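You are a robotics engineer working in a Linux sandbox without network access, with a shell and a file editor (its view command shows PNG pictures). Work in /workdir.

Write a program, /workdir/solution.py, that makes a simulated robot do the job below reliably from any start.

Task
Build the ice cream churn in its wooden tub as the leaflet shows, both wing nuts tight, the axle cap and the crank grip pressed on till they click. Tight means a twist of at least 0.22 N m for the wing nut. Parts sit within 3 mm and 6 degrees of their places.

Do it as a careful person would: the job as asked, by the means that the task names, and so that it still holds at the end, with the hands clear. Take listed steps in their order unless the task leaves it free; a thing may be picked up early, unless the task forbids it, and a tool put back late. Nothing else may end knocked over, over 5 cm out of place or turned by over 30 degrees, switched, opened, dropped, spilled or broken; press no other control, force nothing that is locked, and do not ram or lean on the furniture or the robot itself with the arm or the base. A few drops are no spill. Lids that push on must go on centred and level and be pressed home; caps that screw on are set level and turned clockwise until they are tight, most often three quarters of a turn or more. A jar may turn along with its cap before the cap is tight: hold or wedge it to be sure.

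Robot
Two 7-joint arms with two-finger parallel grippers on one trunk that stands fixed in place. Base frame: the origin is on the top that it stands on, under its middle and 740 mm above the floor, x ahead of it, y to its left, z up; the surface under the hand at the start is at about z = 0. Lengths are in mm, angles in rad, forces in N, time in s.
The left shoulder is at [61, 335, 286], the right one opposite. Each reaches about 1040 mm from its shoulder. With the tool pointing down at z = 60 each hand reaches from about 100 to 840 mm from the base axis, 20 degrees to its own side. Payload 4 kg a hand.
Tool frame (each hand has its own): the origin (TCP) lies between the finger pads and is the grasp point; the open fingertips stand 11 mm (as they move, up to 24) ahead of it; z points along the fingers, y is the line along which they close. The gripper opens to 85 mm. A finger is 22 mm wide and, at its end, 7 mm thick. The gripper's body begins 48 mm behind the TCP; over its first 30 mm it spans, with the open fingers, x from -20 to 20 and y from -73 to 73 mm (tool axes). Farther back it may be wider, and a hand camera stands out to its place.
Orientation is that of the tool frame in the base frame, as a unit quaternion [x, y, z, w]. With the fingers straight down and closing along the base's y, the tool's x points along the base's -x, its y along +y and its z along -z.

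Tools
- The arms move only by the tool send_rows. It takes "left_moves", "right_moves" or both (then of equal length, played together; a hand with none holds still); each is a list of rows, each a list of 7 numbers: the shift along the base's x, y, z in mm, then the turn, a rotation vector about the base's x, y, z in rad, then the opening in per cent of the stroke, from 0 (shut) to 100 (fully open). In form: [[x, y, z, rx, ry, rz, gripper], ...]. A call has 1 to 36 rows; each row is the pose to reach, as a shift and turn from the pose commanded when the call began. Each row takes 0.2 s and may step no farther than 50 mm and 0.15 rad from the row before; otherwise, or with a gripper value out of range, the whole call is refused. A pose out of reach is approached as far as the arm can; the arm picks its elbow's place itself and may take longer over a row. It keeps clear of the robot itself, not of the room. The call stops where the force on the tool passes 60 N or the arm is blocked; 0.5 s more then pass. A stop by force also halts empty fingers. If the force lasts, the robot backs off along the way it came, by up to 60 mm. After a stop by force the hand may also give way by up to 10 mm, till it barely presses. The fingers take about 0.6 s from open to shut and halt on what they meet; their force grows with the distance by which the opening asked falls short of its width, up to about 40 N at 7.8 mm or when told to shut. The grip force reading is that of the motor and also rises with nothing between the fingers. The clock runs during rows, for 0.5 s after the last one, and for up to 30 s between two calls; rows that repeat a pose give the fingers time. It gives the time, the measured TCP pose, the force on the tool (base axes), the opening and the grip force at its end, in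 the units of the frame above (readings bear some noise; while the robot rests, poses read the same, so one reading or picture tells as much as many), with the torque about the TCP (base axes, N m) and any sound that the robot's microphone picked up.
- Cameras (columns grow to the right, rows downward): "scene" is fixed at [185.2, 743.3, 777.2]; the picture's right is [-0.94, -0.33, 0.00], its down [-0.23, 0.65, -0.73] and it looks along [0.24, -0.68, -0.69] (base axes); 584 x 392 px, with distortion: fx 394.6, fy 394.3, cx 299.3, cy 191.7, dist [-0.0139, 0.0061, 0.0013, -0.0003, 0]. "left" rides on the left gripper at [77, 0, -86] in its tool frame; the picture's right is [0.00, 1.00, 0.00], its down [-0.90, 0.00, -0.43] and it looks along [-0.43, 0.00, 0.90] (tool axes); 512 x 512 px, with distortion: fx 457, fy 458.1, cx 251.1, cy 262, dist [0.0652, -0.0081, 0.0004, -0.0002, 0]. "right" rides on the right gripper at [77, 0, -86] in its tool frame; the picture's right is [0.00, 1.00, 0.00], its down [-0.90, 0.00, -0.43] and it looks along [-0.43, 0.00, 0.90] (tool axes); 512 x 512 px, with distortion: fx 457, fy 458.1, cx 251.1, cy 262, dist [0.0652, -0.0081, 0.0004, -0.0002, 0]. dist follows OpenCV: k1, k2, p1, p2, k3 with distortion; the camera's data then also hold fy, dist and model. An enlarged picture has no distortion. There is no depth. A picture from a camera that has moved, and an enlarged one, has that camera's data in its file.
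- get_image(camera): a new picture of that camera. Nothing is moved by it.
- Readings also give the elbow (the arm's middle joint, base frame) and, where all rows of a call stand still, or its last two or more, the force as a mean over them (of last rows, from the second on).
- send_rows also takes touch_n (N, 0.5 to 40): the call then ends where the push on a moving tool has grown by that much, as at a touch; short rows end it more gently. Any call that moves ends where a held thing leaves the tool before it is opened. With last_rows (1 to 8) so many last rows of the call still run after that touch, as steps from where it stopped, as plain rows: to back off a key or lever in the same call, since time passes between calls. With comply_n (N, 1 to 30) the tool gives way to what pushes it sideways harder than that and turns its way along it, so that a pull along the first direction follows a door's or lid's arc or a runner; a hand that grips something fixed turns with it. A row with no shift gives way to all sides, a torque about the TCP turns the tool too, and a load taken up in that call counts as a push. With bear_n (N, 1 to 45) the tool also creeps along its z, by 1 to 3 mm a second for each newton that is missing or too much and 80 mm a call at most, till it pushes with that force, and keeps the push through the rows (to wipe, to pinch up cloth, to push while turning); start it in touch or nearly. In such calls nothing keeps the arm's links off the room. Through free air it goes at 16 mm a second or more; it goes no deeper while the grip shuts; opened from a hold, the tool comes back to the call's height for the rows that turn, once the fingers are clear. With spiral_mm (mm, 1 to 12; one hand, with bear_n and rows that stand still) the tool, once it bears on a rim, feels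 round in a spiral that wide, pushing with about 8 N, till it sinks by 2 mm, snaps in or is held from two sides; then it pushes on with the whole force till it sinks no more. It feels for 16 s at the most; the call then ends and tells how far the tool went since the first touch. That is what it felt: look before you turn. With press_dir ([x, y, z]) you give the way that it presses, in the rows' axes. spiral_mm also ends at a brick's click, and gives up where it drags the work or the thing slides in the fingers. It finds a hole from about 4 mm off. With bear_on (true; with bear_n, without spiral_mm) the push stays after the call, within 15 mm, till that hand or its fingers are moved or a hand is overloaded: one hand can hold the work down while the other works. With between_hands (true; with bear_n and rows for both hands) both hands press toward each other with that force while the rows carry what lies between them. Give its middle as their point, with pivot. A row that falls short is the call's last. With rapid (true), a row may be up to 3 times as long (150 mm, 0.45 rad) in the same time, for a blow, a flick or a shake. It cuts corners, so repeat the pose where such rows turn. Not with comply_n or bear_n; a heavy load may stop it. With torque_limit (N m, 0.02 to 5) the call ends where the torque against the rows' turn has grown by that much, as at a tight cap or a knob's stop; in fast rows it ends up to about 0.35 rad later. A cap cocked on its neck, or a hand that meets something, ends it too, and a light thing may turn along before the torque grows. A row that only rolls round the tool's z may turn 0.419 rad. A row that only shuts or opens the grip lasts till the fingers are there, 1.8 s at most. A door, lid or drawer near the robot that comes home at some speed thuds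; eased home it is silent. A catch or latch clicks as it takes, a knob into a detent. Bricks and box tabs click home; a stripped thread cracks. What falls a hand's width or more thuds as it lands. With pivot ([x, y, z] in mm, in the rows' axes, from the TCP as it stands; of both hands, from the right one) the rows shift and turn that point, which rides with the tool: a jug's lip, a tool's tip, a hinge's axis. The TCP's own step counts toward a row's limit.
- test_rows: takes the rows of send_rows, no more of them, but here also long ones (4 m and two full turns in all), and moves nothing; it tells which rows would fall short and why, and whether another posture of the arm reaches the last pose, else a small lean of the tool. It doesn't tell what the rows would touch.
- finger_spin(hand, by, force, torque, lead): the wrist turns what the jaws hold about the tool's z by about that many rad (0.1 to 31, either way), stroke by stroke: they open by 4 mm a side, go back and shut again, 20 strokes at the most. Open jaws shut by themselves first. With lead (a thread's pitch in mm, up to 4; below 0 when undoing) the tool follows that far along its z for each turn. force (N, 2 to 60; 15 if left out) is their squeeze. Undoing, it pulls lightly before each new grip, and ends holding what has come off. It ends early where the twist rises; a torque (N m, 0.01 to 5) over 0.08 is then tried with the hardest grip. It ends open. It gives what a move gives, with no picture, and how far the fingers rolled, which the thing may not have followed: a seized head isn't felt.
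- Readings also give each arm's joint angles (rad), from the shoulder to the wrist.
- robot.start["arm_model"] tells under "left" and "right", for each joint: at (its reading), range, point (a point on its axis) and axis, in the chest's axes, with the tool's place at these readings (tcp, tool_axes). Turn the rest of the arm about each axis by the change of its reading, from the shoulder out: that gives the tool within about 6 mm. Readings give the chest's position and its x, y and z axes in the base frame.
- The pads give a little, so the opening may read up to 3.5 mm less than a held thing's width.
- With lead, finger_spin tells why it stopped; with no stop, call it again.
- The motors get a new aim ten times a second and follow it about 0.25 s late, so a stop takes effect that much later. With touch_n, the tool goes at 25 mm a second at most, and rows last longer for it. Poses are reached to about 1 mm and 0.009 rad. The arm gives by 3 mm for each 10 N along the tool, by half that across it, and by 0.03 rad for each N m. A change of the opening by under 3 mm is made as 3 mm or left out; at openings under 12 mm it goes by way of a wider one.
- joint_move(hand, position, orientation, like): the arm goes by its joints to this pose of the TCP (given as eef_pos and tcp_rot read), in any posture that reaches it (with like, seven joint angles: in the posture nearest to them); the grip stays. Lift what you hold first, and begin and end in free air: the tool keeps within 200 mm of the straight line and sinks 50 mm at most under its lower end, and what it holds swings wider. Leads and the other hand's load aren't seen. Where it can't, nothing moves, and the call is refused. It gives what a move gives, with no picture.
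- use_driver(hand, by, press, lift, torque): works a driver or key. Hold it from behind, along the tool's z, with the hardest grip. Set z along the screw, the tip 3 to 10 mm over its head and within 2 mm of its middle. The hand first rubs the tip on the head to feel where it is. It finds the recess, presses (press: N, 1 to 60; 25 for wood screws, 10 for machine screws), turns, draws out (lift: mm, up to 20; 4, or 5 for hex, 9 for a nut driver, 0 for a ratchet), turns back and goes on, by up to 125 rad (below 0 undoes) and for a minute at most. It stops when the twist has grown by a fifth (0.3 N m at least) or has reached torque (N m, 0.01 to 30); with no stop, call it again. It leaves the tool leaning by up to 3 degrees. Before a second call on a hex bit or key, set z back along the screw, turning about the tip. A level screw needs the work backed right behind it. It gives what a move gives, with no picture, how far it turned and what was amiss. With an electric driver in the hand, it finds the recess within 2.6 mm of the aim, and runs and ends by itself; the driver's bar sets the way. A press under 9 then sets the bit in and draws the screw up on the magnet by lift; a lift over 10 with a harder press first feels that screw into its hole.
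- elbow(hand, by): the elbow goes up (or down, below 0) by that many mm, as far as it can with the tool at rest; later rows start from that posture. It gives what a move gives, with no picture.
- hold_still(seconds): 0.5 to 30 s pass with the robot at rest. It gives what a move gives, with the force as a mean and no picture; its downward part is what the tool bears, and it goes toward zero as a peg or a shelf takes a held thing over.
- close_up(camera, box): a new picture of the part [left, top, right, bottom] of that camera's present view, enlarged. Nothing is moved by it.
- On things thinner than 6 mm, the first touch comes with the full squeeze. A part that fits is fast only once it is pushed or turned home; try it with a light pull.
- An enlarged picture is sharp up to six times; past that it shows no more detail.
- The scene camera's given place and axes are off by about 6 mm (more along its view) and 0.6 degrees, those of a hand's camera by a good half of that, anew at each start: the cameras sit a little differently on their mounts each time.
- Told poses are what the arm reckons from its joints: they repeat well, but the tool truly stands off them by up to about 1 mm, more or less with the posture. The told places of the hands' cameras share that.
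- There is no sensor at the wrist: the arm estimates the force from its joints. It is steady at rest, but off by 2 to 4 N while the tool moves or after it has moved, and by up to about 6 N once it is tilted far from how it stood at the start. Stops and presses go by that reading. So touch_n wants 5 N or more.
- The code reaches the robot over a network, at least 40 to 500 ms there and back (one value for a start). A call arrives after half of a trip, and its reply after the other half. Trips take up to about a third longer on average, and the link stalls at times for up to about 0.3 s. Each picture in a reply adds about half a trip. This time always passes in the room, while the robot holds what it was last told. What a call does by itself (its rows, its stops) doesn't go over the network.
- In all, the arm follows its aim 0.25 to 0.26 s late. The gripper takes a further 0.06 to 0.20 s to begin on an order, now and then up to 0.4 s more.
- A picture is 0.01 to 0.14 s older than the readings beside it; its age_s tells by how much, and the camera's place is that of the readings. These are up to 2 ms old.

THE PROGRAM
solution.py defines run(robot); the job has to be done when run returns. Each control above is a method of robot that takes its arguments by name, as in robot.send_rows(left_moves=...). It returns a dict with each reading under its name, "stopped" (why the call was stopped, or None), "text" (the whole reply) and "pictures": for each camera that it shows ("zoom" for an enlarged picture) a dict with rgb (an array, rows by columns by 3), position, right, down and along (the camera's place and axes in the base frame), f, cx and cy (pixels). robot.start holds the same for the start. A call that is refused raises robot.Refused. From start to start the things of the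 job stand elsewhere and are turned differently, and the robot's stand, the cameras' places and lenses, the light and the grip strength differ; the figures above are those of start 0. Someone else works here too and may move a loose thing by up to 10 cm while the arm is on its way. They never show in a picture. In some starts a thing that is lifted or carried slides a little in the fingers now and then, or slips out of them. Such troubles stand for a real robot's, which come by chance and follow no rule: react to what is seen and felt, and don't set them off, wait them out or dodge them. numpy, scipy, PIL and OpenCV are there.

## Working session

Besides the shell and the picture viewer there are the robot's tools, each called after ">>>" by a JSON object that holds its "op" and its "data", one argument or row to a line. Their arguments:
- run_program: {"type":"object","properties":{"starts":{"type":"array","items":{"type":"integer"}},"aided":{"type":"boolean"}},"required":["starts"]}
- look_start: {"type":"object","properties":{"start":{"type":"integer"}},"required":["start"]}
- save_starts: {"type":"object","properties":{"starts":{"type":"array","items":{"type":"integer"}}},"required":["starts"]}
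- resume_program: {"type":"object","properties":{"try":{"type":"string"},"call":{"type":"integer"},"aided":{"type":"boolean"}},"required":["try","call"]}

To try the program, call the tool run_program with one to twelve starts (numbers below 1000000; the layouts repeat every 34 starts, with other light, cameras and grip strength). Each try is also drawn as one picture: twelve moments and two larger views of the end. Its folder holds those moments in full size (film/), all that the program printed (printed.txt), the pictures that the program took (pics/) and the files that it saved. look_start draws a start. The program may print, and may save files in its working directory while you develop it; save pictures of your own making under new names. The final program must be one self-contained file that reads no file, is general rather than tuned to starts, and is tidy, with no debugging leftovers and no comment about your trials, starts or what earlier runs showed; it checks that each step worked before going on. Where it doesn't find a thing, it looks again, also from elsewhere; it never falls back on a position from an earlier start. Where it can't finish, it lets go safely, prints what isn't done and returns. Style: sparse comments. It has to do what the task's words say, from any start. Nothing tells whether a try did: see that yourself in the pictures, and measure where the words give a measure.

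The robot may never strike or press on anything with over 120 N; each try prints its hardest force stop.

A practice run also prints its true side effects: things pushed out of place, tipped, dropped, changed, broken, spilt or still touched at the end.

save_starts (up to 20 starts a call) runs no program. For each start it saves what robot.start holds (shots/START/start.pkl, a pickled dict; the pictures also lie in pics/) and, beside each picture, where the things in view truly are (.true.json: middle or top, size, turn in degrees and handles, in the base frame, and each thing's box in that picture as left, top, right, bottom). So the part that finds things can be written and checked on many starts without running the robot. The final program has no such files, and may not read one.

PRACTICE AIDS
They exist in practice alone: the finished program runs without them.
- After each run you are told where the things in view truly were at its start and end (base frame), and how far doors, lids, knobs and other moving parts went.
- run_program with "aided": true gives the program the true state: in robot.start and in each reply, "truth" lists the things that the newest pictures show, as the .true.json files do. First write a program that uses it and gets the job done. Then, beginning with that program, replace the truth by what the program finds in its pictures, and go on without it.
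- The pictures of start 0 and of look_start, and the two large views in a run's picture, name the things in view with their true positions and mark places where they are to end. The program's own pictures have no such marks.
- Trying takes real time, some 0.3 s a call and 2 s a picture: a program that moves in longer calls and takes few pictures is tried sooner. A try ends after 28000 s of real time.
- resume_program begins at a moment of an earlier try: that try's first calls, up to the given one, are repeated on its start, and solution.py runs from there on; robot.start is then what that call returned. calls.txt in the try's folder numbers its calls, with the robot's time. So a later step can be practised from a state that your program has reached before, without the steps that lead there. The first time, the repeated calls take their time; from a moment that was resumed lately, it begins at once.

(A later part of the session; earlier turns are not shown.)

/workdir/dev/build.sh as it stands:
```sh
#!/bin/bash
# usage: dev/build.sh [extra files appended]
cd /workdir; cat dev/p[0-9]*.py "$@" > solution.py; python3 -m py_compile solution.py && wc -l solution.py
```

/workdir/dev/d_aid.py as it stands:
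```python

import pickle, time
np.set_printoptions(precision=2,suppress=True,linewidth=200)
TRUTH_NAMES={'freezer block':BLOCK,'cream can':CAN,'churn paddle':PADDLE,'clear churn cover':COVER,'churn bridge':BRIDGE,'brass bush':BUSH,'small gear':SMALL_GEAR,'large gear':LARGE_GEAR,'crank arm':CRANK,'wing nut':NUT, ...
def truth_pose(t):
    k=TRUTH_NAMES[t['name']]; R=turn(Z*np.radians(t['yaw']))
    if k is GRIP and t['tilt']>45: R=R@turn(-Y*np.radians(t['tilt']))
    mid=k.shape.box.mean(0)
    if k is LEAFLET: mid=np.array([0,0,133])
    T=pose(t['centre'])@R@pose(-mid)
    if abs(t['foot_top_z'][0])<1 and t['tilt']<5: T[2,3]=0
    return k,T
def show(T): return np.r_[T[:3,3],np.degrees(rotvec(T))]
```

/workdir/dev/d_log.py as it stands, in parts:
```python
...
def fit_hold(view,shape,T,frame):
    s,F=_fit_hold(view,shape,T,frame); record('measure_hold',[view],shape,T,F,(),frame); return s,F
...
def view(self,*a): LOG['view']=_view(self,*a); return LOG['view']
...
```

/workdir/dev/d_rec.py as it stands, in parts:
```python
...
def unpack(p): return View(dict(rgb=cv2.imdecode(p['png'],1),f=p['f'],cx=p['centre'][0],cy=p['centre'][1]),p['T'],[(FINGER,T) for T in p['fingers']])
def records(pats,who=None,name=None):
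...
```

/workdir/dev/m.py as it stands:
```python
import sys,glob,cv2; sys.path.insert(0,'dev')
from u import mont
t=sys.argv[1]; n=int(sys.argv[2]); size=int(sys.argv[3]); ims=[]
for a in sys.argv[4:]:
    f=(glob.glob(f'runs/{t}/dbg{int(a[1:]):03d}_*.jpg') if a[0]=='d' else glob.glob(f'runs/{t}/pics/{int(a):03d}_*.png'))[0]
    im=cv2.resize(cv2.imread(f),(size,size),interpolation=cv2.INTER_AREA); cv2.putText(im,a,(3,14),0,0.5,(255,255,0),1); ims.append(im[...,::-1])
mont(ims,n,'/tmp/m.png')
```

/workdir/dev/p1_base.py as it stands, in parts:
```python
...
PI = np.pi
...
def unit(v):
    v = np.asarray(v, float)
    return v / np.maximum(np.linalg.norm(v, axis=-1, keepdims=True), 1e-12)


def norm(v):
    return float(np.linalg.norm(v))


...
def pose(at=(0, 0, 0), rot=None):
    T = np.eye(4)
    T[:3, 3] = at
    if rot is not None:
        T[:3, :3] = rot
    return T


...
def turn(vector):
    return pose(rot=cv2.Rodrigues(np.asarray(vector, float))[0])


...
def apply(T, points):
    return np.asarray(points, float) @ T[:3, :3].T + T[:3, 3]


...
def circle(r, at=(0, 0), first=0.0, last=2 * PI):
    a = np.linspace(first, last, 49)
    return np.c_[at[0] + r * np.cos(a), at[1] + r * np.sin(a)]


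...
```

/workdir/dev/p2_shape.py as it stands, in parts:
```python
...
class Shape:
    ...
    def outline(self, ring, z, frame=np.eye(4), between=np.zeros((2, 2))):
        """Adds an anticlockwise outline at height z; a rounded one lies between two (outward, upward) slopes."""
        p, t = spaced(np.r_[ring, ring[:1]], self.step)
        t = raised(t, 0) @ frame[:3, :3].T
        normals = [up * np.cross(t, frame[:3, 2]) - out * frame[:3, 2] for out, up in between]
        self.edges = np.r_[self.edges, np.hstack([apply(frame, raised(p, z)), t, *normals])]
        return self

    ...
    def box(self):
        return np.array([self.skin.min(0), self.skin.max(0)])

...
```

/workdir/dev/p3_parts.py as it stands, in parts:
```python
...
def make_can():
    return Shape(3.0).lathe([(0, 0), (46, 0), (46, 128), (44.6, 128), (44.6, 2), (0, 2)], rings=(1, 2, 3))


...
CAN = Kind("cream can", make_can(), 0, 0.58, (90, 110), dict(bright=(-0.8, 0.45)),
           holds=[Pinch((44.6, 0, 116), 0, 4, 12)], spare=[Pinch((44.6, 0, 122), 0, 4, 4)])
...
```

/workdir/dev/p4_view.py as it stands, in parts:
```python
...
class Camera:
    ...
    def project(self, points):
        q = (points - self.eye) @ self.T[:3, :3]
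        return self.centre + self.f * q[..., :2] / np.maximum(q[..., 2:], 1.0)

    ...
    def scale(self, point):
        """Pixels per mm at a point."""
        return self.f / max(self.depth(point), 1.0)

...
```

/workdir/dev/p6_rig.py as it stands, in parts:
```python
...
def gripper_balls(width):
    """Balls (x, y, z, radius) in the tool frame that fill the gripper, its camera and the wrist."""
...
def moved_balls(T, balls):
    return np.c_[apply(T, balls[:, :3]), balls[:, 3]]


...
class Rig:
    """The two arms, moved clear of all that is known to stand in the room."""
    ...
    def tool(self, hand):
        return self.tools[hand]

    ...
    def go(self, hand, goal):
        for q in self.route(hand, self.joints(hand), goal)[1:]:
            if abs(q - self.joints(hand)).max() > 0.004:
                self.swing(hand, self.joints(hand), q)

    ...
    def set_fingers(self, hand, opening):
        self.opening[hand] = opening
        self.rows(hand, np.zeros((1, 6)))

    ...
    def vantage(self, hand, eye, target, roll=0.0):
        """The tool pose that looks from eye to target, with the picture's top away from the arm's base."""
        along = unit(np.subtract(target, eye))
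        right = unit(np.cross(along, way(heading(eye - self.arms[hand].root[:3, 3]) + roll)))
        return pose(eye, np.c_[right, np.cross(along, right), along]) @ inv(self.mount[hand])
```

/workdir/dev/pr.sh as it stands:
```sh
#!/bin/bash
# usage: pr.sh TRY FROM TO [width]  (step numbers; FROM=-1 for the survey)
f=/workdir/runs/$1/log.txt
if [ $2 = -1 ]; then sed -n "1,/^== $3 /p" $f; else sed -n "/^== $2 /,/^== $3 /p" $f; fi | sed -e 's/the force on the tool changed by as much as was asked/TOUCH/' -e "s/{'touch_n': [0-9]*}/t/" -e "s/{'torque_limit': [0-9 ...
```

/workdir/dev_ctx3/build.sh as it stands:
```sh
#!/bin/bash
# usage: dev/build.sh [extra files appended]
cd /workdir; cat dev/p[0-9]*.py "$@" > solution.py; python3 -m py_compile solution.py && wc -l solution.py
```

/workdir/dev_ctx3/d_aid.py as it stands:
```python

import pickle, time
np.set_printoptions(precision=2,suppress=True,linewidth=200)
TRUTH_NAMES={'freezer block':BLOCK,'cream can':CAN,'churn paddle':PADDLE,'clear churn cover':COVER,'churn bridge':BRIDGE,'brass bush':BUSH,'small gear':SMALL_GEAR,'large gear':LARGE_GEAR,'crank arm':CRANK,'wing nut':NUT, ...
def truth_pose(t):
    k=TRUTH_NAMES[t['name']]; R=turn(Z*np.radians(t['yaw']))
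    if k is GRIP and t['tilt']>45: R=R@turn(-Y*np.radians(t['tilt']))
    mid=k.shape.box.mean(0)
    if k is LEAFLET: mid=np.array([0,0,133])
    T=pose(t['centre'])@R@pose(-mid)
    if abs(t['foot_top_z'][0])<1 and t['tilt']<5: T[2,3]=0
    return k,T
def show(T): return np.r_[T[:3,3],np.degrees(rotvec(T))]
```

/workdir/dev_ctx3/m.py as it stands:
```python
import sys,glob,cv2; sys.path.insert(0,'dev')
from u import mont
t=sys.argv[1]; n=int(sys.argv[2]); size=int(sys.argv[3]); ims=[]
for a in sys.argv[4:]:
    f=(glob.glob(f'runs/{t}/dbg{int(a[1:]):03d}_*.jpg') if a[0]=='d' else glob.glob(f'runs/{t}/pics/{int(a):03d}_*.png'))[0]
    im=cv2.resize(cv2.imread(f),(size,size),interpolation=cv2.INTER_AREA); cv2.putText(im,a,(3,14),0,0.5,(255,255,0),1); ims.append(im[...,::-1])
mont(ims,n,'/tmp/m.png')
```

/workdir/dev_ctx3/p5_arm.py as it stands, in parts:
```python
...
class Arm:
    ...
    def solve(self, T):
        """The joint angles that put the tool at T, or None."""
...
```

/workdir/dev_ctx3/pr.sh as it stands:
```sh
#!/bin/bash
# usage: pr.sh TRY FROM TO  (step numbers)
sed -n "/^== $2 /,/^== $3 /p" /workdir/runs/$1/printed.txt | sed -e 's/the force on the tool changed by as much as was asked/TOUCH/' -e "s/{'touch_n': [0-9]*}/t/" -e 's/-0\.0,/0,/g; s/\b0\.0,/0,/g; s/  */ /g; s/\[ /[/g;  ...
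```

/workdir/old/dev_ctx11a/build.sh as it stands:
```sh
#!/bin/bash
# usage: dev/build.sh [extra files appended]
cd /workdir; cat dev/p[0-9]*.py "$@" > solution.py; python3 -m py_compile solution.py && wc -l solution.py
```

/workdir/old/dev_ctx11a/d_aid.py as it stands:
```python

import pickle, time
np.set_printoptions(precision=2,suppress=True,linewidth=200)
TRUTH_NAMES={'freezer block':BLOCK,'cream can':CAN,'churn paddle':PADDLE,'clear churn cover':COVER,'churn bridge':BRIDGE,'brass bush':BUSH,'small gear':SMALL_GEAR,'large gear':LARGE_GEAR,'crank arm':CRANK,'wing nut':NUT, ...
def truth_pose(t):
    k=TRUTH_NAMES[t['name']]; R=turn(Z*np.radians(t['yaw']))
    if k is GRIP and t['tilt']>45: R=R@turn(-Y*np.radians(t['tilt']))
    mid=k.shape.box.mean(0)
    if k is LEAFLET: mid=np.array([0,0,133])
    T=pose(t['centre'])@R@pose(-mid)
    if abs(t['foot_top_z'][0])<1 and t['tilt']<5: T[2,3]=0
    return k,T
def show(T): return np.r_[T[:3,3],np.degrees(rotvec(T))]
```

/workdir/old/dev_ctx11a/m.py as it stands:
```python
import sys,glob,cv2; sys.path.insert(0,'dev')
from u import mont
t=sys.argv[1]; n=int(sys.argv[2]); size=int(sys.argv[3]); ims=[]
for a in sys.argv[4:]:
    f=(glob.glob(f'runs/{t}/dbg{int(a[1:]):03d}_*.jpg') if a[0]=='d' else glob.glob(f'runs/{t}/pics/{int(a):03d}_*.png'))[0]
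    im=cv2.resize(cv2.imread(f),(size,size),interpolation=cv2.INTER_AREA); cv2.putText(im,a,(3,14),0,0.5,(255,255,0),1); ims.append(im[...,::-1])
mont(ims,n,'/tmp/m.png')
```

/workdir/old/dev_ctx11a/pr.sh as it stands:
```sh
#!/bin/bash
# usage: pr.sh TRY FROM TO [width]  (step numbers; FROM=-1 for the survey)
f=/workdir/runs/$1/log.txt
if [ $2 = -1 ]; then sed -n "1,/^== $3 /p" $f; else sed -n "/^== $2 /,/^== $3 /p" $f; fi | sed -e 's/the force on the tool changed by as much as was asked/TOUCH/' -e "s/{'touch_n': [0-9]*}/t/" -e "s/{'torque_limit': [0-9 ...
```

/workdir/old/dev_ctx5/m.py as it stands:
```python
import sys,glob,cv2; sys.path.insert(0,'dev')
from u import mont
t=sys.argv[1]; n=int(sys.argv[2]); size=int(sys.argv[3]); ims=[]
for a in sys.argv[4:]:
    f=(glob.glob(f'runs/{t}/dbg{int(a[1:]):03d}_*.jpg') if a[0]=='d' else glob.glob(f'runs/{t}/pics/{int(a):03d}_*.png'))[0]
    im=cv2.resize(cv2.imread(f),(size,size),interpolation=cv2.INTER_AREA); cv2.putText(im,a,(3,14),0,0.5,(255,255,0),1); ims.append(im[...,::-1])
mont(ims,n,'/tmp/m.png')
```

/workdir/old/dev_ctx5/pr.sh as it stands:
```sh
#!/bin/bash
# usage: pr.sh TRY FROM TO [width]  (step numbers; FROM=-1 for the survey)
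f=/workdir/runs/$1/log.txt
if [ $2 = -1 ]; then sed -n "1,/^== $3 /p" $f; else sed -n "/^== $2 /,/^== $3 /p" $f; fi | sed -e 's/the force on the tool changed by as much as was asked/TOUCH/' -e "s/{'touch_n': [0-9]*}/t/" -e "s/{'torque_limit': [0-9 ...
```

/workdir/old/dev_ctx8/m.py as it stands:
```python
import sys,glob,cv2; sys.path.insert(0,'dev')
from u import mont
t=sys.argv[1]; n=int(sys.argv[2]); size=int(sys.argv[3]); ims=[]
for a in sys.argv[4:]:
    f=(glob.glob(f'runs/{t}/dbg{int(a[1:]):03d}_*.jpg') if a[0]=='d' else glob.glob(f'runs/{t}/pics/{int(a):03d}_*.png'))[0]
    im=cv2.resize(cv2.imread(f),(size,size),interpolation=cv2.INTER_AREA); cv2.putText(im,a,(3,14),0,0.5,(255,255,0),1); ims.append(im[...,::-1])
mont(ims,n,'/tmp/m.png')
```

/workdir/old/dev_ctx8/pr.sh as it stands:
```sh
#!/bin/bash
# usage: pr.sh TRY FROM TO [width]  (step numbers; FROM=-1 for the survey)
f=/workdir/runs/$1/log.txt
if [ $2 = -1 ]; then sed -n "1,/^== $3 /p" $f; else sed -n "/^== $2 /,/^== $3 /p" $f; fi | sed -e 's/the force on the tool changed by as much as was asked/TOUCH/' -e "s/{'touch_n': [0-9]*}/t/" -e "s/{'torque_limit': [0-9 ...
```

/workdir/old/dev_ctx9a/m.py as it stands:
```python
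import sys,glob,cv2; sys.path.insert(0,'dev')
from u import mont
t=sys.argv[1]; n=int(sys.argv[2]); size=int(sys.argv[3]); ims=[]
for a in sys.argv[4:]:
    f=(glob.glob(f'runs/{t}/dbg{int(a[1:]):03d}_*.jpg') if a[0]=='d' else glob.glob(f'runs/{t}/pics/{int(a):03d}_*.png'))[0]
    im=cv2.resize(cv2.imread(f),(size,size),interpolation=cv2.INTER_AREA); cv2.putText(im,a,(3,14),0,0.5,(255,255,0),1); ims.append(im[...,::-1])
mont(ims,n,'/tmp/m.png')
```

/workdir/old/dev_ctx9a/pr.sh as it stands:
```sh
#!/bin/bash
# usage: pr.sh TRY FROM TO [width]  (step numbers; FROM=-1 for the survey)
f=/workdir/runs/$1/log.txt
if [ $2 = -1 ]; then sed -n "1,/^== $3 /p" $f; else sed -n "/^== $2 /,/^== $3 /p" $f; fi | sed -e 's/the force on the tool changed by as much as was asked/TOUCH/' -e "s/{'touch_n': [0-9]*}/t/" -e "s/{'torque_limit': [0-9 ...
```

```bash
cd /workdir; bash dev/pr.sh 036_start5 2 3 200 | grep -v "^ \[" | head -40;  bash dev/pr.sh 036_start6 12 13 200 | head -30
```

```text
== 2 cream can
 plan cream can right cost=1.6 w=4 tilt=20/20 from [792 -67 0 0 0 150.] to [402 183 0 0 0 -150.] cpu=28
211 #139 approach r [0,0,0,0.0] tcp=[510.9 59.5 400.7] F=[-1.3,-0.2,1.4] w=20.0 
 rel=1.27
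216 #142 approach r [33.0,56.4,-48.2,0.0] tcp=[744.3 -61.1 167.7] F=[0.1,-0.6,1.4] w=20.0 
219 #144 approach r [7.0,13.4,-39.8,-0.0] t tcp=[751.8 -47.7 127.4] F=[-0.5,1.1,1.8] w=19.7 
220 #145 pick r [0,0,0,0.0] tcp=[751.7 -48 127.6] F=[-0.4,0.6,2.3] w=4.3 
222 #146 lift_clear r [0.1,0.1,29.9,0.0] t part=[791 -67.4 30.7] F=[-0.5,0.9,-3.4] w=4.3 
224 #148 swing r J part=[764.3 -95.4 150.6] F=[-0.4,0,-1.9] w=4.3 
226 #149 swing r J part=[725.5 -113.6 263] F=[0.3,1.0,-2.0] w=4.3 
228 #150 swing r J part=[401.7 183 259.7] F=[1.6,1.8,-2.9] w=4.3 
231 #151 swing r J part=[401.9 183 29.7] F=[0.5,1.6,-1.4] w=4.3 
233 #153 put_down r [-0.2,0.2,-24.1,-0.0] t part=[402.8 183.3 8] F=[-0.6,1.5,3.0] w=4.3 
234 #154 put_down r [0.1,-0.4,-9.0,0.0] t part=[402.3 182.5 8.1] F=[-0.1,1.7,0.4] w=4.3 TOUCH 
!! TROUBLE Trouble something is under the cream can ['build','advance','put_down']
236 #155 lift_clear r [-0.1,-0.2,30.0,-0.0] t part=[401.8 182.5 38] F=[0.5,0.1,-2.4] w=4.3 
239 #156 swing r J part=[401.2 182.6 260.6] F=[0.3,1.4,-3.0] w=4.3 
245 #157 swing r J part=[363.8 -63.6 244.3] F=[-0.5,0.3,-1.0] w=4.3 
251 #158 swing r J part=[431.9 -147 259.8] F=[-1.5,-1.3,-0.9] w=4.3 
254 #159 swing r J part=[431.9 -147.5 30.1] F=[-1.0,-1.2,-0.2] w=4.3 
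256 #161 put_down r [-0.1,0.2,-24.1,-0.0] t part=[432.1 -147 8.4] F=[-0.1,-2.1,4.8] w=4.3 
257 #162 put_down r [-0.3,-0.3,-9.1,-0.0] t part=[432.7 -145.8 8.2] F=[-1.1,-2.0,0.0] w=4.3 TOUCH 
!! TROUBLE Trouble something is under the cream can ['build','recover','set_aside','put_down']
259 #163 lift_clear r [0.4,0.1,30.0,0.0] t part=[432.5 -145.1 37.8] F=[-0.4,-2.5,-2.1] w=4.3 
261 #164 swing r J part=[521.9 -176.6 29.7] F=[-1.2,-1.7,-1.2] w=4.3 
263 #166 put_down r [0,-0.2,-23.7,0.0] t part=[522.2 -177.1 8.2] F=[-0.8,-2.8,4.4] w=4.3 
264 #167 put_down r [-0.2,0.1,-9.1,0.0] t part=[521.6 -176.3 8.1] F=[-1.9,-1.6,2.3] w=4.3 TOUCH 
!! TROUBLE Trouble something is under the cream can ['build','recover','set_aside','put_down']
266 #168 lift_clear r [0.2,0.3,30.0,0.0] t part=[521.9 -177.2 38.1] F=[-1.9,-1.6,-2.6] w=4.3 
269 #169 swing r J part=[493.2 -186.8 259.9] F=[-0.6,-2.7,-2.5] w=4.3 
272 #170 swing r J part=[311.5 153.6 259.6] F=[-1.0,-1.4,-1.0] w=4.3 
274 #171 swing r J part=[311.2 152.8 29.4] F=[-1.2,-1.1,-0.6] w=4.3 
276 #173 put_down r [0.3,0,-23.6,-0.0] t part=[311.8 153.2 8.3] F=[-1.7,-1.5,3.7] w=4.3 
278 #174 put_down r [-0.6,0.1,-9.2,0.0] t part=[311.6 153.4 8.2] F=[-1.5,-1.8,1.1] w=4.3 TOUCH 
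!! TROUBLE Trouble something is under the cream can ['build','recover','set_aside','put_down']
280 #175 lift_clear r [-0.4,0.3,30.0,0.0] t part=[311.9 154 37.9] F=[-1.2,-1.5,-1.8] w=4.3 
282 #176 swing r J part=[492.4 152.9 30.1] F=[-1.8,-0.8,-1.3] w=4.3 
285 #178 put_down r [-0.1,0.2,-24.0,-0.0] t part=[492.2 152.5 8.5] F=[-0.3,-0.9,1.0] w=4.3 TOUCH 
286 #179 put_down r [0.3,0.2,-10.4,-0.0] t part=[491.8 152.9 8.3] F=[-1.8,-0.9,1.2] w=4.3 TOUCH 
287 #180 back_off r [0,0,0,0.0] tcp=[489.4 195.9 134.1] F=[-1.1,0.3,1.7] w=12.4 
== 12 crank grip
 plan crank grip right cost=14.2 w=27 tilt=26/74 from [512 -408 10 -64 -57 28.] to [261 16 0 0 0 75.] cpu=82
1290 #656 approach r [0,0,0,0.0] tcp=[257.3 -190.8 388.4] F=[1.1,-1.1,-0.1] w=43.2 
 [169] locate_approach crankgrip d=[-2.4 -1.3 0 0 0 0.4] sc=0.28>0.92/120 at [509.1 -409.7 10.4 -63.5 -56.8 28.3] true-est=[-1 -0.4 -0.5] yaw=-31.0 tilt=84
 rel=1.18
1302 #660 approach r [-13.8,43.0,-67.8,0.0] tcp=[462 -413.6 74.3] F=[-0.6,-0.3,-0.1] w=43.2 
 [170] approach crankgrip d=[0.1 0 -0.7 0 0 0] sc=0.59>0.83/124 at [509.3 -409.7 9.7 -63.4 -56.8 28.3] true-est=[-1.2 -0.4 0.2] yaw=-31.0 tilt=84
1305 #662 approach r [15.5,10.4,-37.9,-0.0] t tcp=[478.4 -403.6 36.7] F=[-0.5,1.0,2.8] w=43.2 
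1307 #663 pick r [0,0,0,0.0] tcp=[478.2 -403.6 36.6] F=[-0.1,1.1,3.1] w=25.7 
1309 #664 lift_clear r [-0.1,-0.3,30.1,-0.0] t part=[508.4 -409.5 40.1] F=[0.4,-0.6,-0.4] w=25.7 
 [171] measure_hold crankgrip d=[-0.1 0.1 -0.6 0 -0.2 0.4] sc=0.55>0.88/112 at [508.2 -409.8 40.6 -63.4 -56.6 27.7] true-est=[-0.1 -0.5 -0.7] yaw=-30.0 tilt=84
!! TROUBLE Trouble there is no place for the crank grip ['build','advance','put_down']
1312 #666 lift_clear r [-0.3,0,29.9,0.0] t part=[508.1 -410 70.8] F=[-0.9,-1.0,-1.5] w=25.7 
1314 #667 swing r J part=[547.3 -434.4 209.1] F=[1.1,0,-1.7] w=25.7 
1319 #668 swing r J part=[260.7 15.8 200.4] F=[1.3,-3.1,0.0] w=25.7 
1321 #669 swing r J part=[261.4 16.2 40] F=[-0.2,-3.1,1.7] w=25.7 
 [172] measure_hold crankgrip d=[0 0 0.1 0 0.1 0] sc=0.89>0.89/112 at [261.3 16.2 39.9 -53.1 105.7 -131.5] true-est=[0.1 -0.7 -1.1] yaw=120.0 tilt=84
1324 #671 put_down r [0,-0.1,-23.8,0.0] t part=[261.3 15.8 16.5] F=[-1.3,-3.9,1.4] w=25.7 
1326 #672 put_down r [0,0.1,-8.2,0.0] t part=[261.7 16 11] F=[-1.0,-3.3,3.3] w=25.7 
1328 #673 back_off r [0,0,0,0.0] tcp=[284.8 -4.9 36.8] F=[-2.9,-1.9,-0.7] w=34.3 
1329 #674 back_off r [10.5,0.9,22.8,-0.0] tcp=[295.2 -4.3 57.6] F=[-1.4,-3.3,-1.4] w=34.3 
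1331 #675 lift_clear r [0.1,-0.2,30.2,-0.0] t tcp=[295 -4.4 87.6] F=[0.2,-3.9,-1.4] w=34.3 
 plan crank grip right cost=9.4 w=27 tilt=13/74 from [261 16 10 -37 106 -122.] to [261 16 0 0 0 75.] cpu=85
 [173] locate_approach crankgrip d=[-3.2 -1.1 0 0 0 -2.7] sc=0.30>0.90/120 at [258.1 14.9 10.4 -34.7 107.4 -124.1] true-est=[0.2 -1.1 -0.5] yaw=-170.0 tilt=83
 rel=1.15
1336 #678 approach r [-0.3,-37.7,-73.7,-0.0] tcp=[283 -15.2 72.3] F=[-2.2,-1.7,-1.5] w=43.2 
 [174] approach crankgrip d=[-0.2 0.1 -0.3 0 0 0.1] sc=0.82>0.85/124 at [257.9 15 10.2 -34.5 107.3 -123.8] true-est=[0.3 -1.2 -0.2] yaw=-170.0 tilt=83
1339 #680 approach r [-8.9,3.6,-40.8,-0.0] t tcp=[274.3 -11.8 31.8] F=[-1.3,-3.4,0.8] w=43.2 
1341 #681 pick r [0,0,0,0.0] tcp=[274.3 -11.4 31.5] F=[-0.6,-1.4,2.0] w=26.4 
1343 #682 lift_clear r [0,-0.1,30.1,-0.0] t part=[257.7 14.9 40.2] F=[-1.3,0.3,-1.4] w=26.4 
```

```bash
cd /workdir; bash dev/pr.sh 036_start5 2 3 200 | sed -n 2,60p | grep -E "^ \[|plan|back_off|pick" | head -24; ls runs/036_start5/ | grep -i "creamcan.jpg" | tr '\n' ' '
```

```text
 plan cream can right cost=1.6 w=4 tilt=20/20 from [792 -67 0 0 0 150.] to [402 183 0 0 0 -150.] cpu=28
 [54] locate_approach creamcan d=[0.2 -0.5 0 0 0 0] sc=0.68>0.74/191 at [792.2 -67.8 0 0 0 150] true-est=[-0.2 0.8 0] yaw=174.0 tilt=0
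 [55] approach creamcan d=[-0.3 0.8 -0.3 0 0 -0.8] sc=0.63>0.75/135 at [791.9 -67 -0.3 0 0 149.2] true-est=[0.1 0 0.3] yaw=174.0 tilt=0
220 #145 pick r [0,0,0,0.0] tcp=[751.7 -48 127.6] F=[-0.4,0.6,2.3] w=4.3 
 [56] measure_hold creamcan d=[-4 0 -2.1 -1.1 -12.2 -2.4] sc=0.44>0.68/69 at [781.8 -91.1 35.7 2 16.4 150.4] true-est=[5.3 11.5 -3.3] yaw=175.0 tilt=1
 [57] measure_hold creamcan d=[0 0 -0.2 0 0.2 -0.1] sc=0.65>0.69/69 at [402 183.6 29.9 0 0.6 -150] true-est=[-7.1 9.9 -0.9] yaw=-127.0 tilt=12
 [58] measure_hold creamcan d=[0 0 -0.2 -0.1 0.2 -0.2] sc=0.55>0.55/68 at [431.8 -148.2 30.4 -0.3 0.2 0.2] true-est=[1 -12.2 -1.4] yaw=23.0 tilt=12
 [59] measure_hold creamcan d=[0 0 -0.1 0 0.1 0.1] sc=0.55>0.57/68 at [522.4 -176.9 29.5 -0.2 -0.1 -0.1] true-est=[0.7 -13.3 -0.5] yaw=23.0 tilt=12
 [60] measure_hold creamcan d=[0 0 -0.1 -0.1 0.2 -0.3] sc=0.58>0.58/67 at [311.9 152.2 29.6 -0.6 0.1 60] true-est=[11.3 -4.7 -0.6] yaw=83.0 tilt=12
 [61] measure_hold creamcan d=[0 0 -0.1 0 0.2 -0.1] sc=0.72>0.72/67 at [493.2 152.9 30.2 -0.3 -0.3 90.1] true-est=[12.2 1.1 -1.2] yaw=113.0 tilt=12
287 #180 back_off r [0,0,0,0.0] tcp=[489.4 195.9 134.1] F=[-1.1,0.3,1.7] w=12.4 
289 #181 back_off r [-12.2,-0.9,20.9,0.0] tcp=[476.2 195.6 154.1] F=[-0.5,0.8,1.0] w=11.9 
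 plan cream can right cost=0.1 w=4 tilt=0/0 from [492 153 0 0 0 -165.] to [551 5 12 0 0 -180.] cpu=33
 [62] locate_approach creamcan d=[11.3 7.4 0 0 0 0] sc=0.17>0.88/187 at [503.3 160.5 0 0 0 -165] true-est=[-0.3 -0.5 0] yaw=122.0 tilt=0
 [63] approach creamcan d=[0.1 0.6 0 0 0 -0.3] sc=0.58>0.78/220 at [503.4 161 0 0 0 -165.3] true-est=[-0.4 -1 0] yaw=122.0 tilt=0
300 #188 pick r [0,0,0,0.0] tcp=[459.9 149.4 128.1] F=[-0.4,-1.4,1.5] w=3.5 
 [64] measure_hold creamcan d=[0 0.1 -0.4 -0.3 -0.4 0] sc=0.69>0.84/149 at [501.6 160.4 31.3 -0.5 0.3 -165.8] true-est=[0 -0.2 -1.3] yaw=122.0 tilt=1
dbg002_confirm_creamcan.jpg dbg054_locate_approach_creamcan.jpg dbg055_approach_creamcan.jpg dbg056_measure_hold_creamcan.jpg dbg057_measure_hold_creamcan.jpg dbg058_measure_hold_creamcan.jpg dbg059_measure_hold_creamcan.jpg dbg060_measure_hold_creamcan.jpg dbg061_measure_hold_creamcan.jpg dbg062_locate_approach_creamcan.jpg dbg063_approach_creamcan.jpg dbg064_measure_hold_creamcan.jpg dbg065_measure_hold_creamcan.jpg dbg067_measure_hold_creamcan.jpg dbg068_measure_creamcan.jpg dbg074_pinpoint_creamcan.jpg dbg089_pinpoint_creamcan.jpg 
```

```bash
cd /workdir; python3 dev/m.py 036_start5 3 420 d56 d57 d64
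```

```text
(no output)
```

View /tmp/m.png

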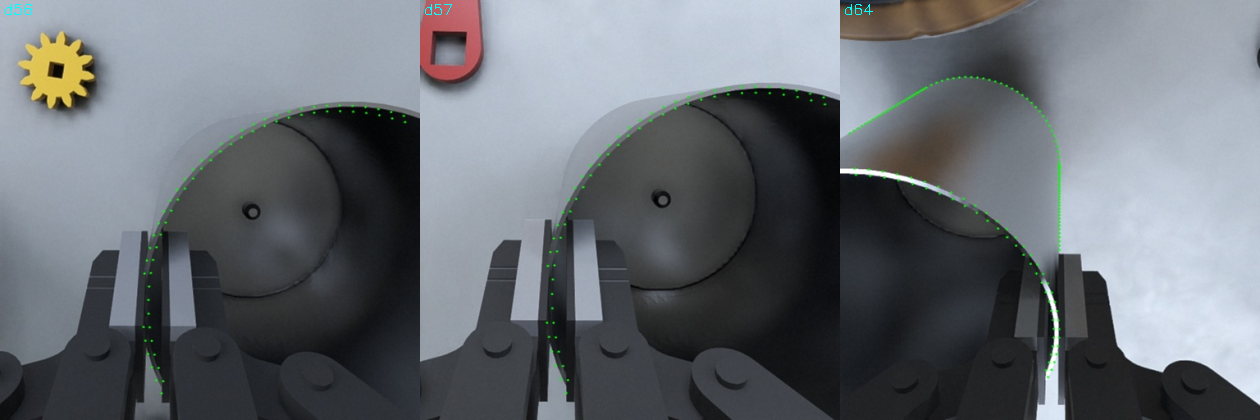

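```bash
cd /workdir; cat dev/d_rec.py; cat dev/d_fm.py | head -40
```

```text
import os; os.chdir('/workdir'); exec(open('dev/d_data.py').read())
KINDS={k.name.replace(' ',''):k for k in TRUTH_NAMES.values()}
def unpack(p): return View(dict(rgb=cv2.imdecode(p['png'],1),f=p['f'],cx=p['centre'][0],cy=p['centre'][1]),p['T'],[(FINGER,T) for T in p['fingers']])
def records(pats,who=None,name=None):
    for pat in pats:
      for f in sorted(glob.glob(f'runs/{pat}*/dbg*.jpg')):
        b=os.path.basename(f)[7:-4]; w,n=b.rsplit('_',1)
        if (who and w not in who) or (name and n not in name): continue
        r=pickle.load(open(f[:f.rindex('dbg')+6]+'.pkl','rb')); r['f']=f[5:f.rindex('dbg')+6]; k=r['kind']=KINDS[r['name']]
        c=[np.array(t['centre'])-apply(r['F'],k.shape.box.mean(0)) for t in r['truth'] or [] if TRUTH_NAMES.get(t['name']) is k]
        r['err']=min(c,key=norm) if c else np.full(3,999.); r['others']=[(KINDS[n].shape,T) for n,T in r['others']]
        yield r
exec(open('/workdir/dev/d_state.py').read())
KINDS={k.name.replace(' ',''):k for k in TRUTH_NAMES.values()}
def unpack(p): return View(dict(rgb=cv2.imdecode(p['png'],1),f=p['f'],cx=p['centre'][0],cy=p['centre'][1]),p['T'],[(FINGER,T) for T in p['fingers']])
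def fm(f):
    r=pickle.load(open(f,'rb')); r['kind']=k=KINDS[r['name']]; r['f']=f[5:-4]
    for n in('others','loose'): r[n]=[(KINDS[a].shape,T) for a,T in r.get(n,[])]
    return r
def terr(r,T):
    k=r['kind']; c=[(np.array(t['centre'])-apply(T,k.shape.box.mean(0)),t) for t in (r['truth2'] or [])+(r['truth'] or []) if TRUTH_NAMES.get(t['name']) is k]
    return min(c,key=lambda x:norm(x[0])) if c else (np.full(3,999.),dict(tilt=-1))
```

```bash
cd /workdir; cat > /tmp/c1.py <<'EOF'
exec(open('/workdir/dev/d_rec.py').read())
R=list(records(['036_','031_'],['measure_hold'],['creamcan']))
print(len(R))
def tilt(r):
    c=[t for t in r['truth'] or [] if TRUTH_NAMES.get(t['name']) is CAN]; return c[0]['tilt'] if c else -1
for rr,z in ((None,0),(44.6,2),(44.6,1),(44.6,3),(44,2),(45,1.5)):
    s=make_can()
    if rr: s.outline(circle(rr-0.3),z+0.3)
    out=[]
    for r in R:
        if not r['f'].startswith('036'): continue
        v=unpack(r['views'][0]); sc,F=fit_hold(v,s,r['T'],r['frame'])
        e=r['err']+apply(r['F'],CAN.shape.box.mean(0))-apply(F,CAN.shape.box.mean(0))
        out.append((norm(e),sc,r['f']))
    print(rr,z,np.round(sorted(o[0] for o in out)[-8:],1),np.round(np.median([o[0] for o in out]),2),np.round(np.mean([o[1] for o in out]),2))
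EOF
python3 /tmp/c1.py
```

```text
63
None 0 [ 2.3  2.7  3.5 12.2 12.3 12.3 12.3 13.4] 1.1 0.75
44.6 2 [2.1 2.1 2.4 2.7 2.7 2.9 3.  3.2] 1.64 0.75
44.6 1 [2.5 2.7 2.7 2.9 3.  3.4 3.7 6.6] 1.64 0.73
44.6 3 [1.7 1.7 1.8 1.9 1.9 2.4 2.4 2.8] 1.2 0.77
44 2 [2.6 2.7 2.7 3.3 3.4 3.7 3.8 4.2] 1.52 0.73
45 1.5 [1.9 2.  2.3 2.3 2.3 2.7 2.8 3.1] 1.46 0.76
```

```bash
cd /workdir; sed -i 's/((None,0),(44.6,2),(44.6,1),(44.6,3),(44,2),(45,1.5))/((44.9,2.7),(45.1,2.7),(44.9,3.7),(44.6,3.7),(44.6,5),(45.1,2))/' /tmp/c1.py; python3 /tmp/c1.py
```

```text
63
44.9 2.7 [1.6 1.6 1.8 1.8 1.9 2.3 2.7 2.8] 1.06 0.77
45.1 2.7 [1.4 1.4 1.5 1.6 1.6 2.1 2.6 6.8] 0.91 0.77
44.9 3.7 [1.2 1.2 1.3 1.3 1.3 1.5 2.  2.3] 0.74 0.76
44.6 3.7 [1.3 1.4 1.5 1.5 2.1 2.4 2.5 6.6] 0.85 0.77
44.6 5 [1.1 1.2 1.3 1.4 1.4 1.6 1.7 2.1] 0.8 0.75
45.1 2 [1.6 1.7 1.8 1.9 2.  2.1 2.4 2.8] 1.2 0.77
```

```bash
cd /workdir; ls runs/036_start32/film/; python3 -c "
import cv2
im=cv2.imread('start0/pics/000_scene.png'); print(im.shape)
"; ls runs | head -8; ls runs/001*/pics | head -50 | tr '\n' ' '
```

```text
00_0s.png
01_59s.png
02_122s.png
03_192s.png
04_300s.png
05_481s.png
06_664s.png
07_893s.png
08_1114s.png
09_1406s.png
10_1759s.png
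11_2134s.png
(392, 584, 3)
003_start0
004_start0
005_start0
006_start0
007_start0
008_start0
009_start12
009_start17ls: cannot access 'runs/001*/pics': No such file or directory
```

```bash
cd /workdir; cat > /tmp/x.py <<'EOF'

def run(robot):
    rig=Rig(robot); tgt=apply(rig.tool('right'),(0,0,-110))
    for lean in (0.25,):
        T=rig.vantage('left',tgt+(0,330,30),tgt)
        for roll in (0,1,-1,2,-2,3):
            along=unit(tgt-(tgt+(0,330,30))); right=turn(along*roll)[:3,:3]@unit(np.cross(along,Z))
            T=pose(tgt+(0,330,30),np.c_[right,np.cross(along,right),along])@inv(rig.mount['left'])
            if rig.arms['left'].solve(T) is not None: break
        print(roll); rig.go('left',rig.arms['left'].solve(T))
    ims=[]
    for k,w in enumerate((85,85,20)):
        if k==1: rig.roll('right',-PI/2*np.sign(1),0.3)
        rig.set_fingers('right',w)
        v=rig.view('left',apply(rig.tool('right'),[(0,0,30),(0,0,-200),(100,0,-100),(-100,0,-100),(0,100,-100),(0,-100,-100)])); im=cv2.resize(v.rgb,None,fx=2,fy=2)
        for b in moved_balls(rig.tool('right'),gripper_balls(w)):
            cv2.circle(im,tuple(int(2*c) for c in v.project(b[:3])),int(2*b[3]*v.scale(b[:3])),(0,255,0),1)
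        ims.append(im); pickle.dump(dict(rgb=v.rgb,T=v.T,f=v.f,centre=v.centre,tool=rig.tool('right')),open(f'g{k}.pkl','wb'))
    cv2.imwrite('g.png',np.hstack(ims[:2])[...,::-1]); cv2.imwrite('g2.png',ims[2][...,::-1])
EOF
dev/build.sh dev/d_aid.py /tmp/x.py
```

```text
2411 solution.py
```

>>> {"op": "run_program", "data": {
  "starts": [0],
  "aided": true
}}

```text
start 0: the program ran to its end; ended at 19 s after 13 calls; force stops 0; side effects: none; picture: runs/037_start0/film.png
truly, at the start (base frame, mm): freezer block middle [344.0, 179.0, 66.0], turned -44.0 degrees; freezer block middle [521.0, 70.0, 66.0], turned 139.0 degrees; cream can middle [574.0, 232.0, 64.0], turned 108.0 degrees; churn paddle middle [353.0, -324.0, 86.0], turned 41.0 degrees; clear churn cover middle [497.0, 381.0, 11.0], turned -126.0 degrees; churn bridge middle [397.0, -189.0, 26.0], turned -164.0 degrees; brass bush middle [310.0, 238.0, 9.0], turned 68.0 degrees; small gear middle [160.0, 89.0, 5.0], turned -150.0 degrees; large gear middle [124.0, -125.0, 11.0], turned 83.0 degrees; crank arm middle [670.0, -255.0, 15.0], turned -89.0 degrees; wing nut middle [412.0, 230.0, 9.0], turned -136.0 degrees; wing nut middle [551.0, -16.0, 9.0], turned 139.0 degrees; axle cap middle [165.0, -213.0, 8.0], turned -150.0 degrees; wooden crank grip middle [259.0, -310.0, 12.0], turned -33.0 degrees; churn tub middle [345.0, 0.0, 90.0], turned -90.0 degrees; leaflet middle [749.0, 36.0, 133.0], turned -90.0 degrees
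truly, at the end (base frame, mm): freezer block middle [344.0, 179.0, 66.0], turned -44.0 degrees; freezer block middle [521.0, 70.0, 66.0], turned 139.0 degrees; cream can middle [574.0, 232.0, 64.0], turned 108.0 degrees; churn paddle middle [353.0, -324.0, 86.0], turned 41.0 degrees; clear churn cover middle [497.0, 381.0, 11.0], turned -126.0 degrees; churn bridge middle [397.0, -189.0, 26.0], turned -164.0 degrees; brass bush middle [310.0, 238.0, 9.0], turned 68.0 degrees; small gear middle [160.0, 89.0, 5.0], turned -150.0 degrees; crank arm middle [670.0, -255.0, 15.0], turned -89.0 degrees; wing nut middle [412.0, 230.0, 9.0], turned -136.0 degrees; wing nut middle [551.0, -16.0, 9.0], turned 139.0 degrees; wooden crank grip middle [259.0, -310.0, 12.0], turned -33.0 degrees; churn tub middle [345.0, 0.0, 90.0], turned -90.0 degrees; leaflet middle [749.0, 36.0, 133.0], turned -90.0 degrees
0
```

View /workdir/runs/037_start0/g.png

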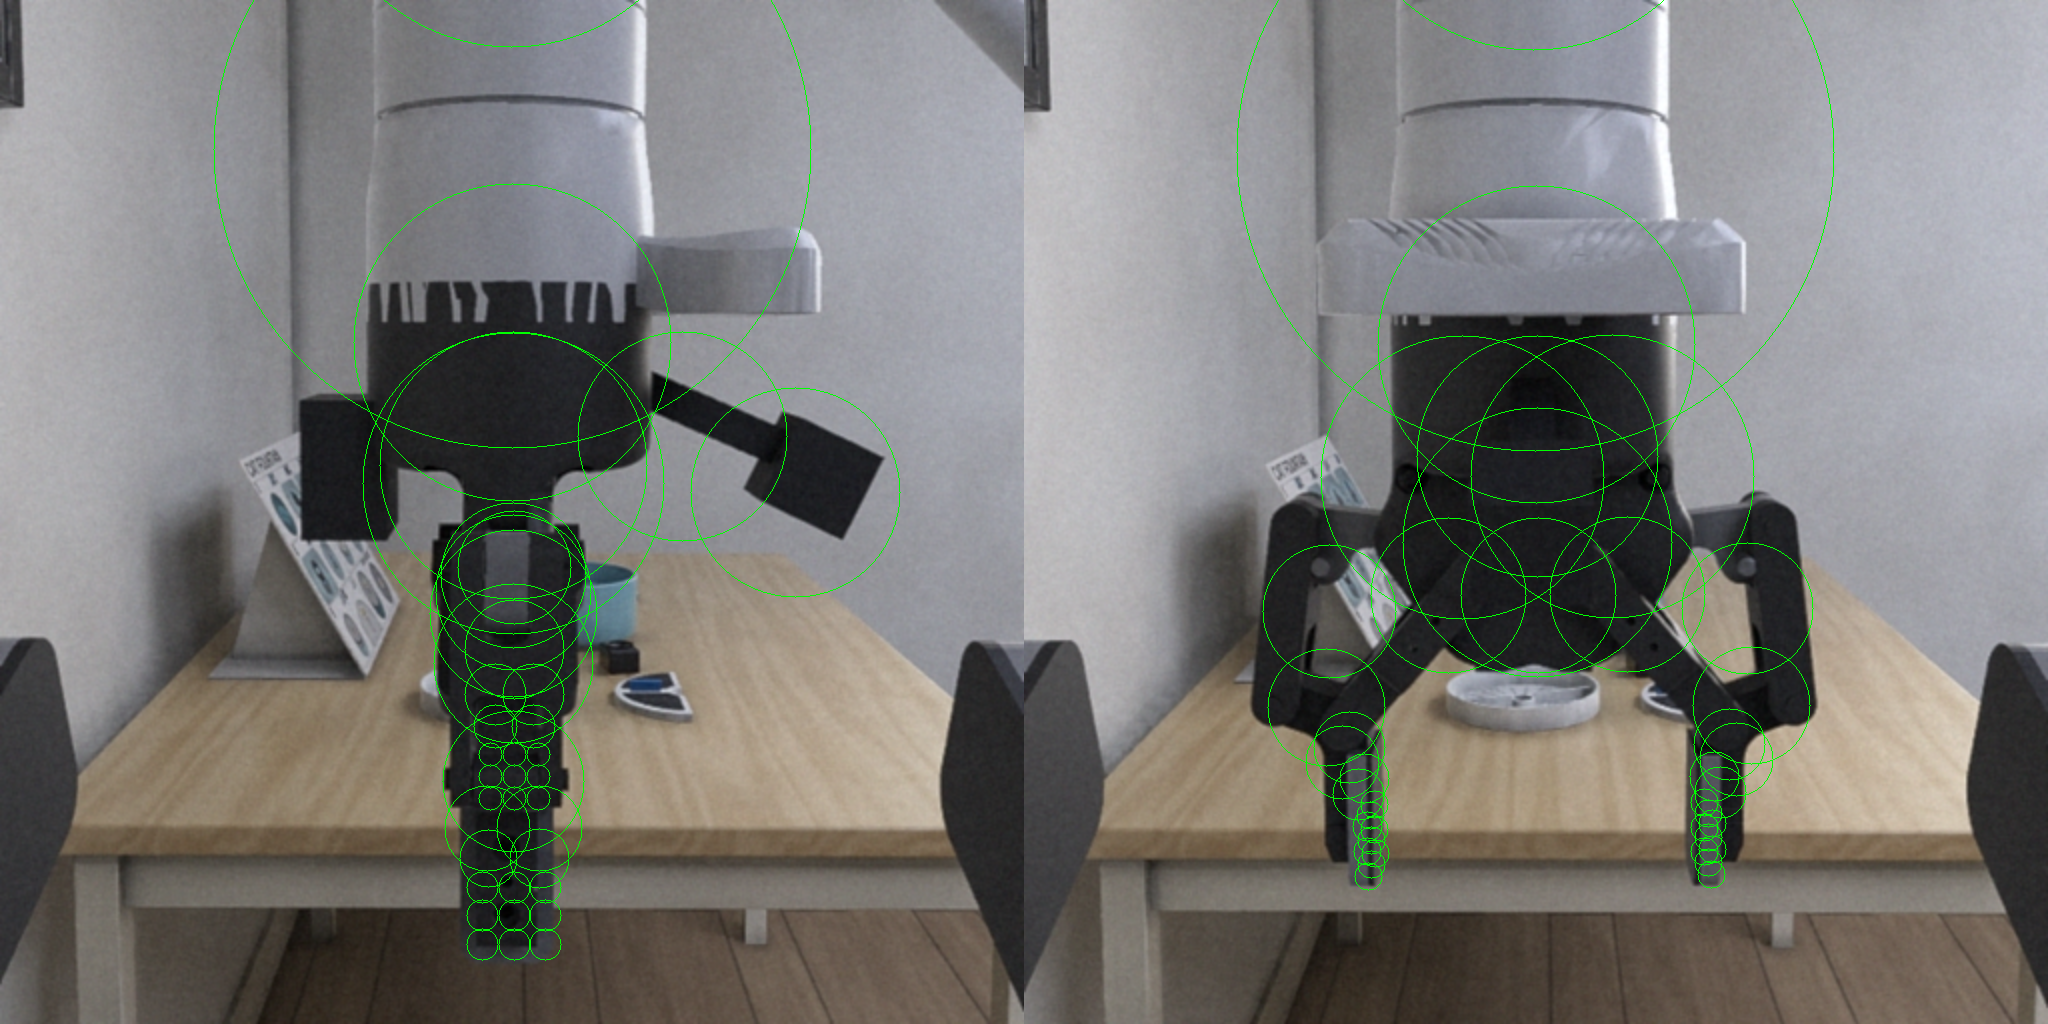

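```bash
cd /workdir; sed -i "s/-PI\/2\*np.sign(1)/PI\/2/; s/enumerate((85,85,20))/enumerate((20,38,0))/; s/np.hstack(ims\[:2\])\[...,::-1\]/np.uint8(255*(np.hstack([i[100:,150:-150] for i in ims])[...,::-1]\/255.)**0.55)/" /tmp/x.py; dev/build.sh dev/d_aid.py /tmp/x.py
```

```text
2411 solution.py
```

>>> {"op": "run_program", "data": {
  "starts": [0],
  "aided": true
}}

```text
start 0: the program ran to its end; ended at 20 s after 13 calls; force stops 0; side effects: none; picture: runs/038_start0/film.png
truly, at the start (base frame, mm): freezer block middle [344.0, 179.0, 66.0], turned -44.0 degrees; freezer block middle [521.0, 70.0, 66.0], turned 139.0 degrees; cream can middle [574.0, 232.0, 64.0], turned 108.0 degrees; churn paddle middle [353.0, -324.0, 86.0], turned 41.0 degrees; clear churn cover middle [497.0, 381.0, 11.0], turned -126.0 degrees; churn bridge middle [397.0, -189.0, 26.0], turned -164.0 degrees; brass bush middle [310.0, 238.0, 9.0], turned 68.0 degrees; small gear middle [160.0, 89.0, 5.0], turned -150.0 degrees; large gear middle [124.0, -125.0, 11.0], turned 83.0 degrees; crank arm middle [670.0, -255.0, 15.0], turned -89.0 degrees; wing nut middle [412.0, 230.0, 9.0], turned -136.0 degrees; wing nut middle [551.0, -16.0, 9.0], turned 139.0 degrees; axle cap middle [165.0, -213.0, 8.0], turned -150.0 degrees; wooden crank grip middle [259.0, -310.0, 12.0], turned -33.0 degrees; churn tub middle [345.0, 0.0, 90.0], turned -90.0 degrees; leaflet middle [749.0, 36.0, 133.0], turned -90.0 degrees
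truly, at the end (base frame, mm): freezer block middle [344.0, 179.0, 66.0], turned -44.0 degrees; freezer block middle [521.0, 70.0, 66.0], turned 139.0 degrees; cream can middle [574.0, 232.0, 64.0], turned 108.0 degrees; churn paddle middle [353.0, -324.0, 86.0], turned 41.0 degrees; clear churn cover middle [497.0, 381.0, 11.0], turned -126.0 degrees; churn bridge middle [397.0, -189.0, 26.0], turned -164.0 degrees; brass bush middle [310.0, 238.0, 9.0], turned 68.0 degrees; small gear middle [160.0, 89.0, 5.0], turned -150.0 degrees; crank arm middle [670.0, -255.0, 15.0], turned -89.0 degrees; wing nut middle [412.0, 230.0, 9.0], turned -136.0 degrees; wing nut middle [551.0, -16.0, 9.0], turned 139.0 degrees; wooden crank grip middle [259.0, -310.0, 12.0], turned -33.0 degrees; churn tub middle [345.0, 0.0, 90.0], turned -90.0 degrees; leaflet middle [749.0, 36.0, 133.0], turned -90.0 degrees
0
```

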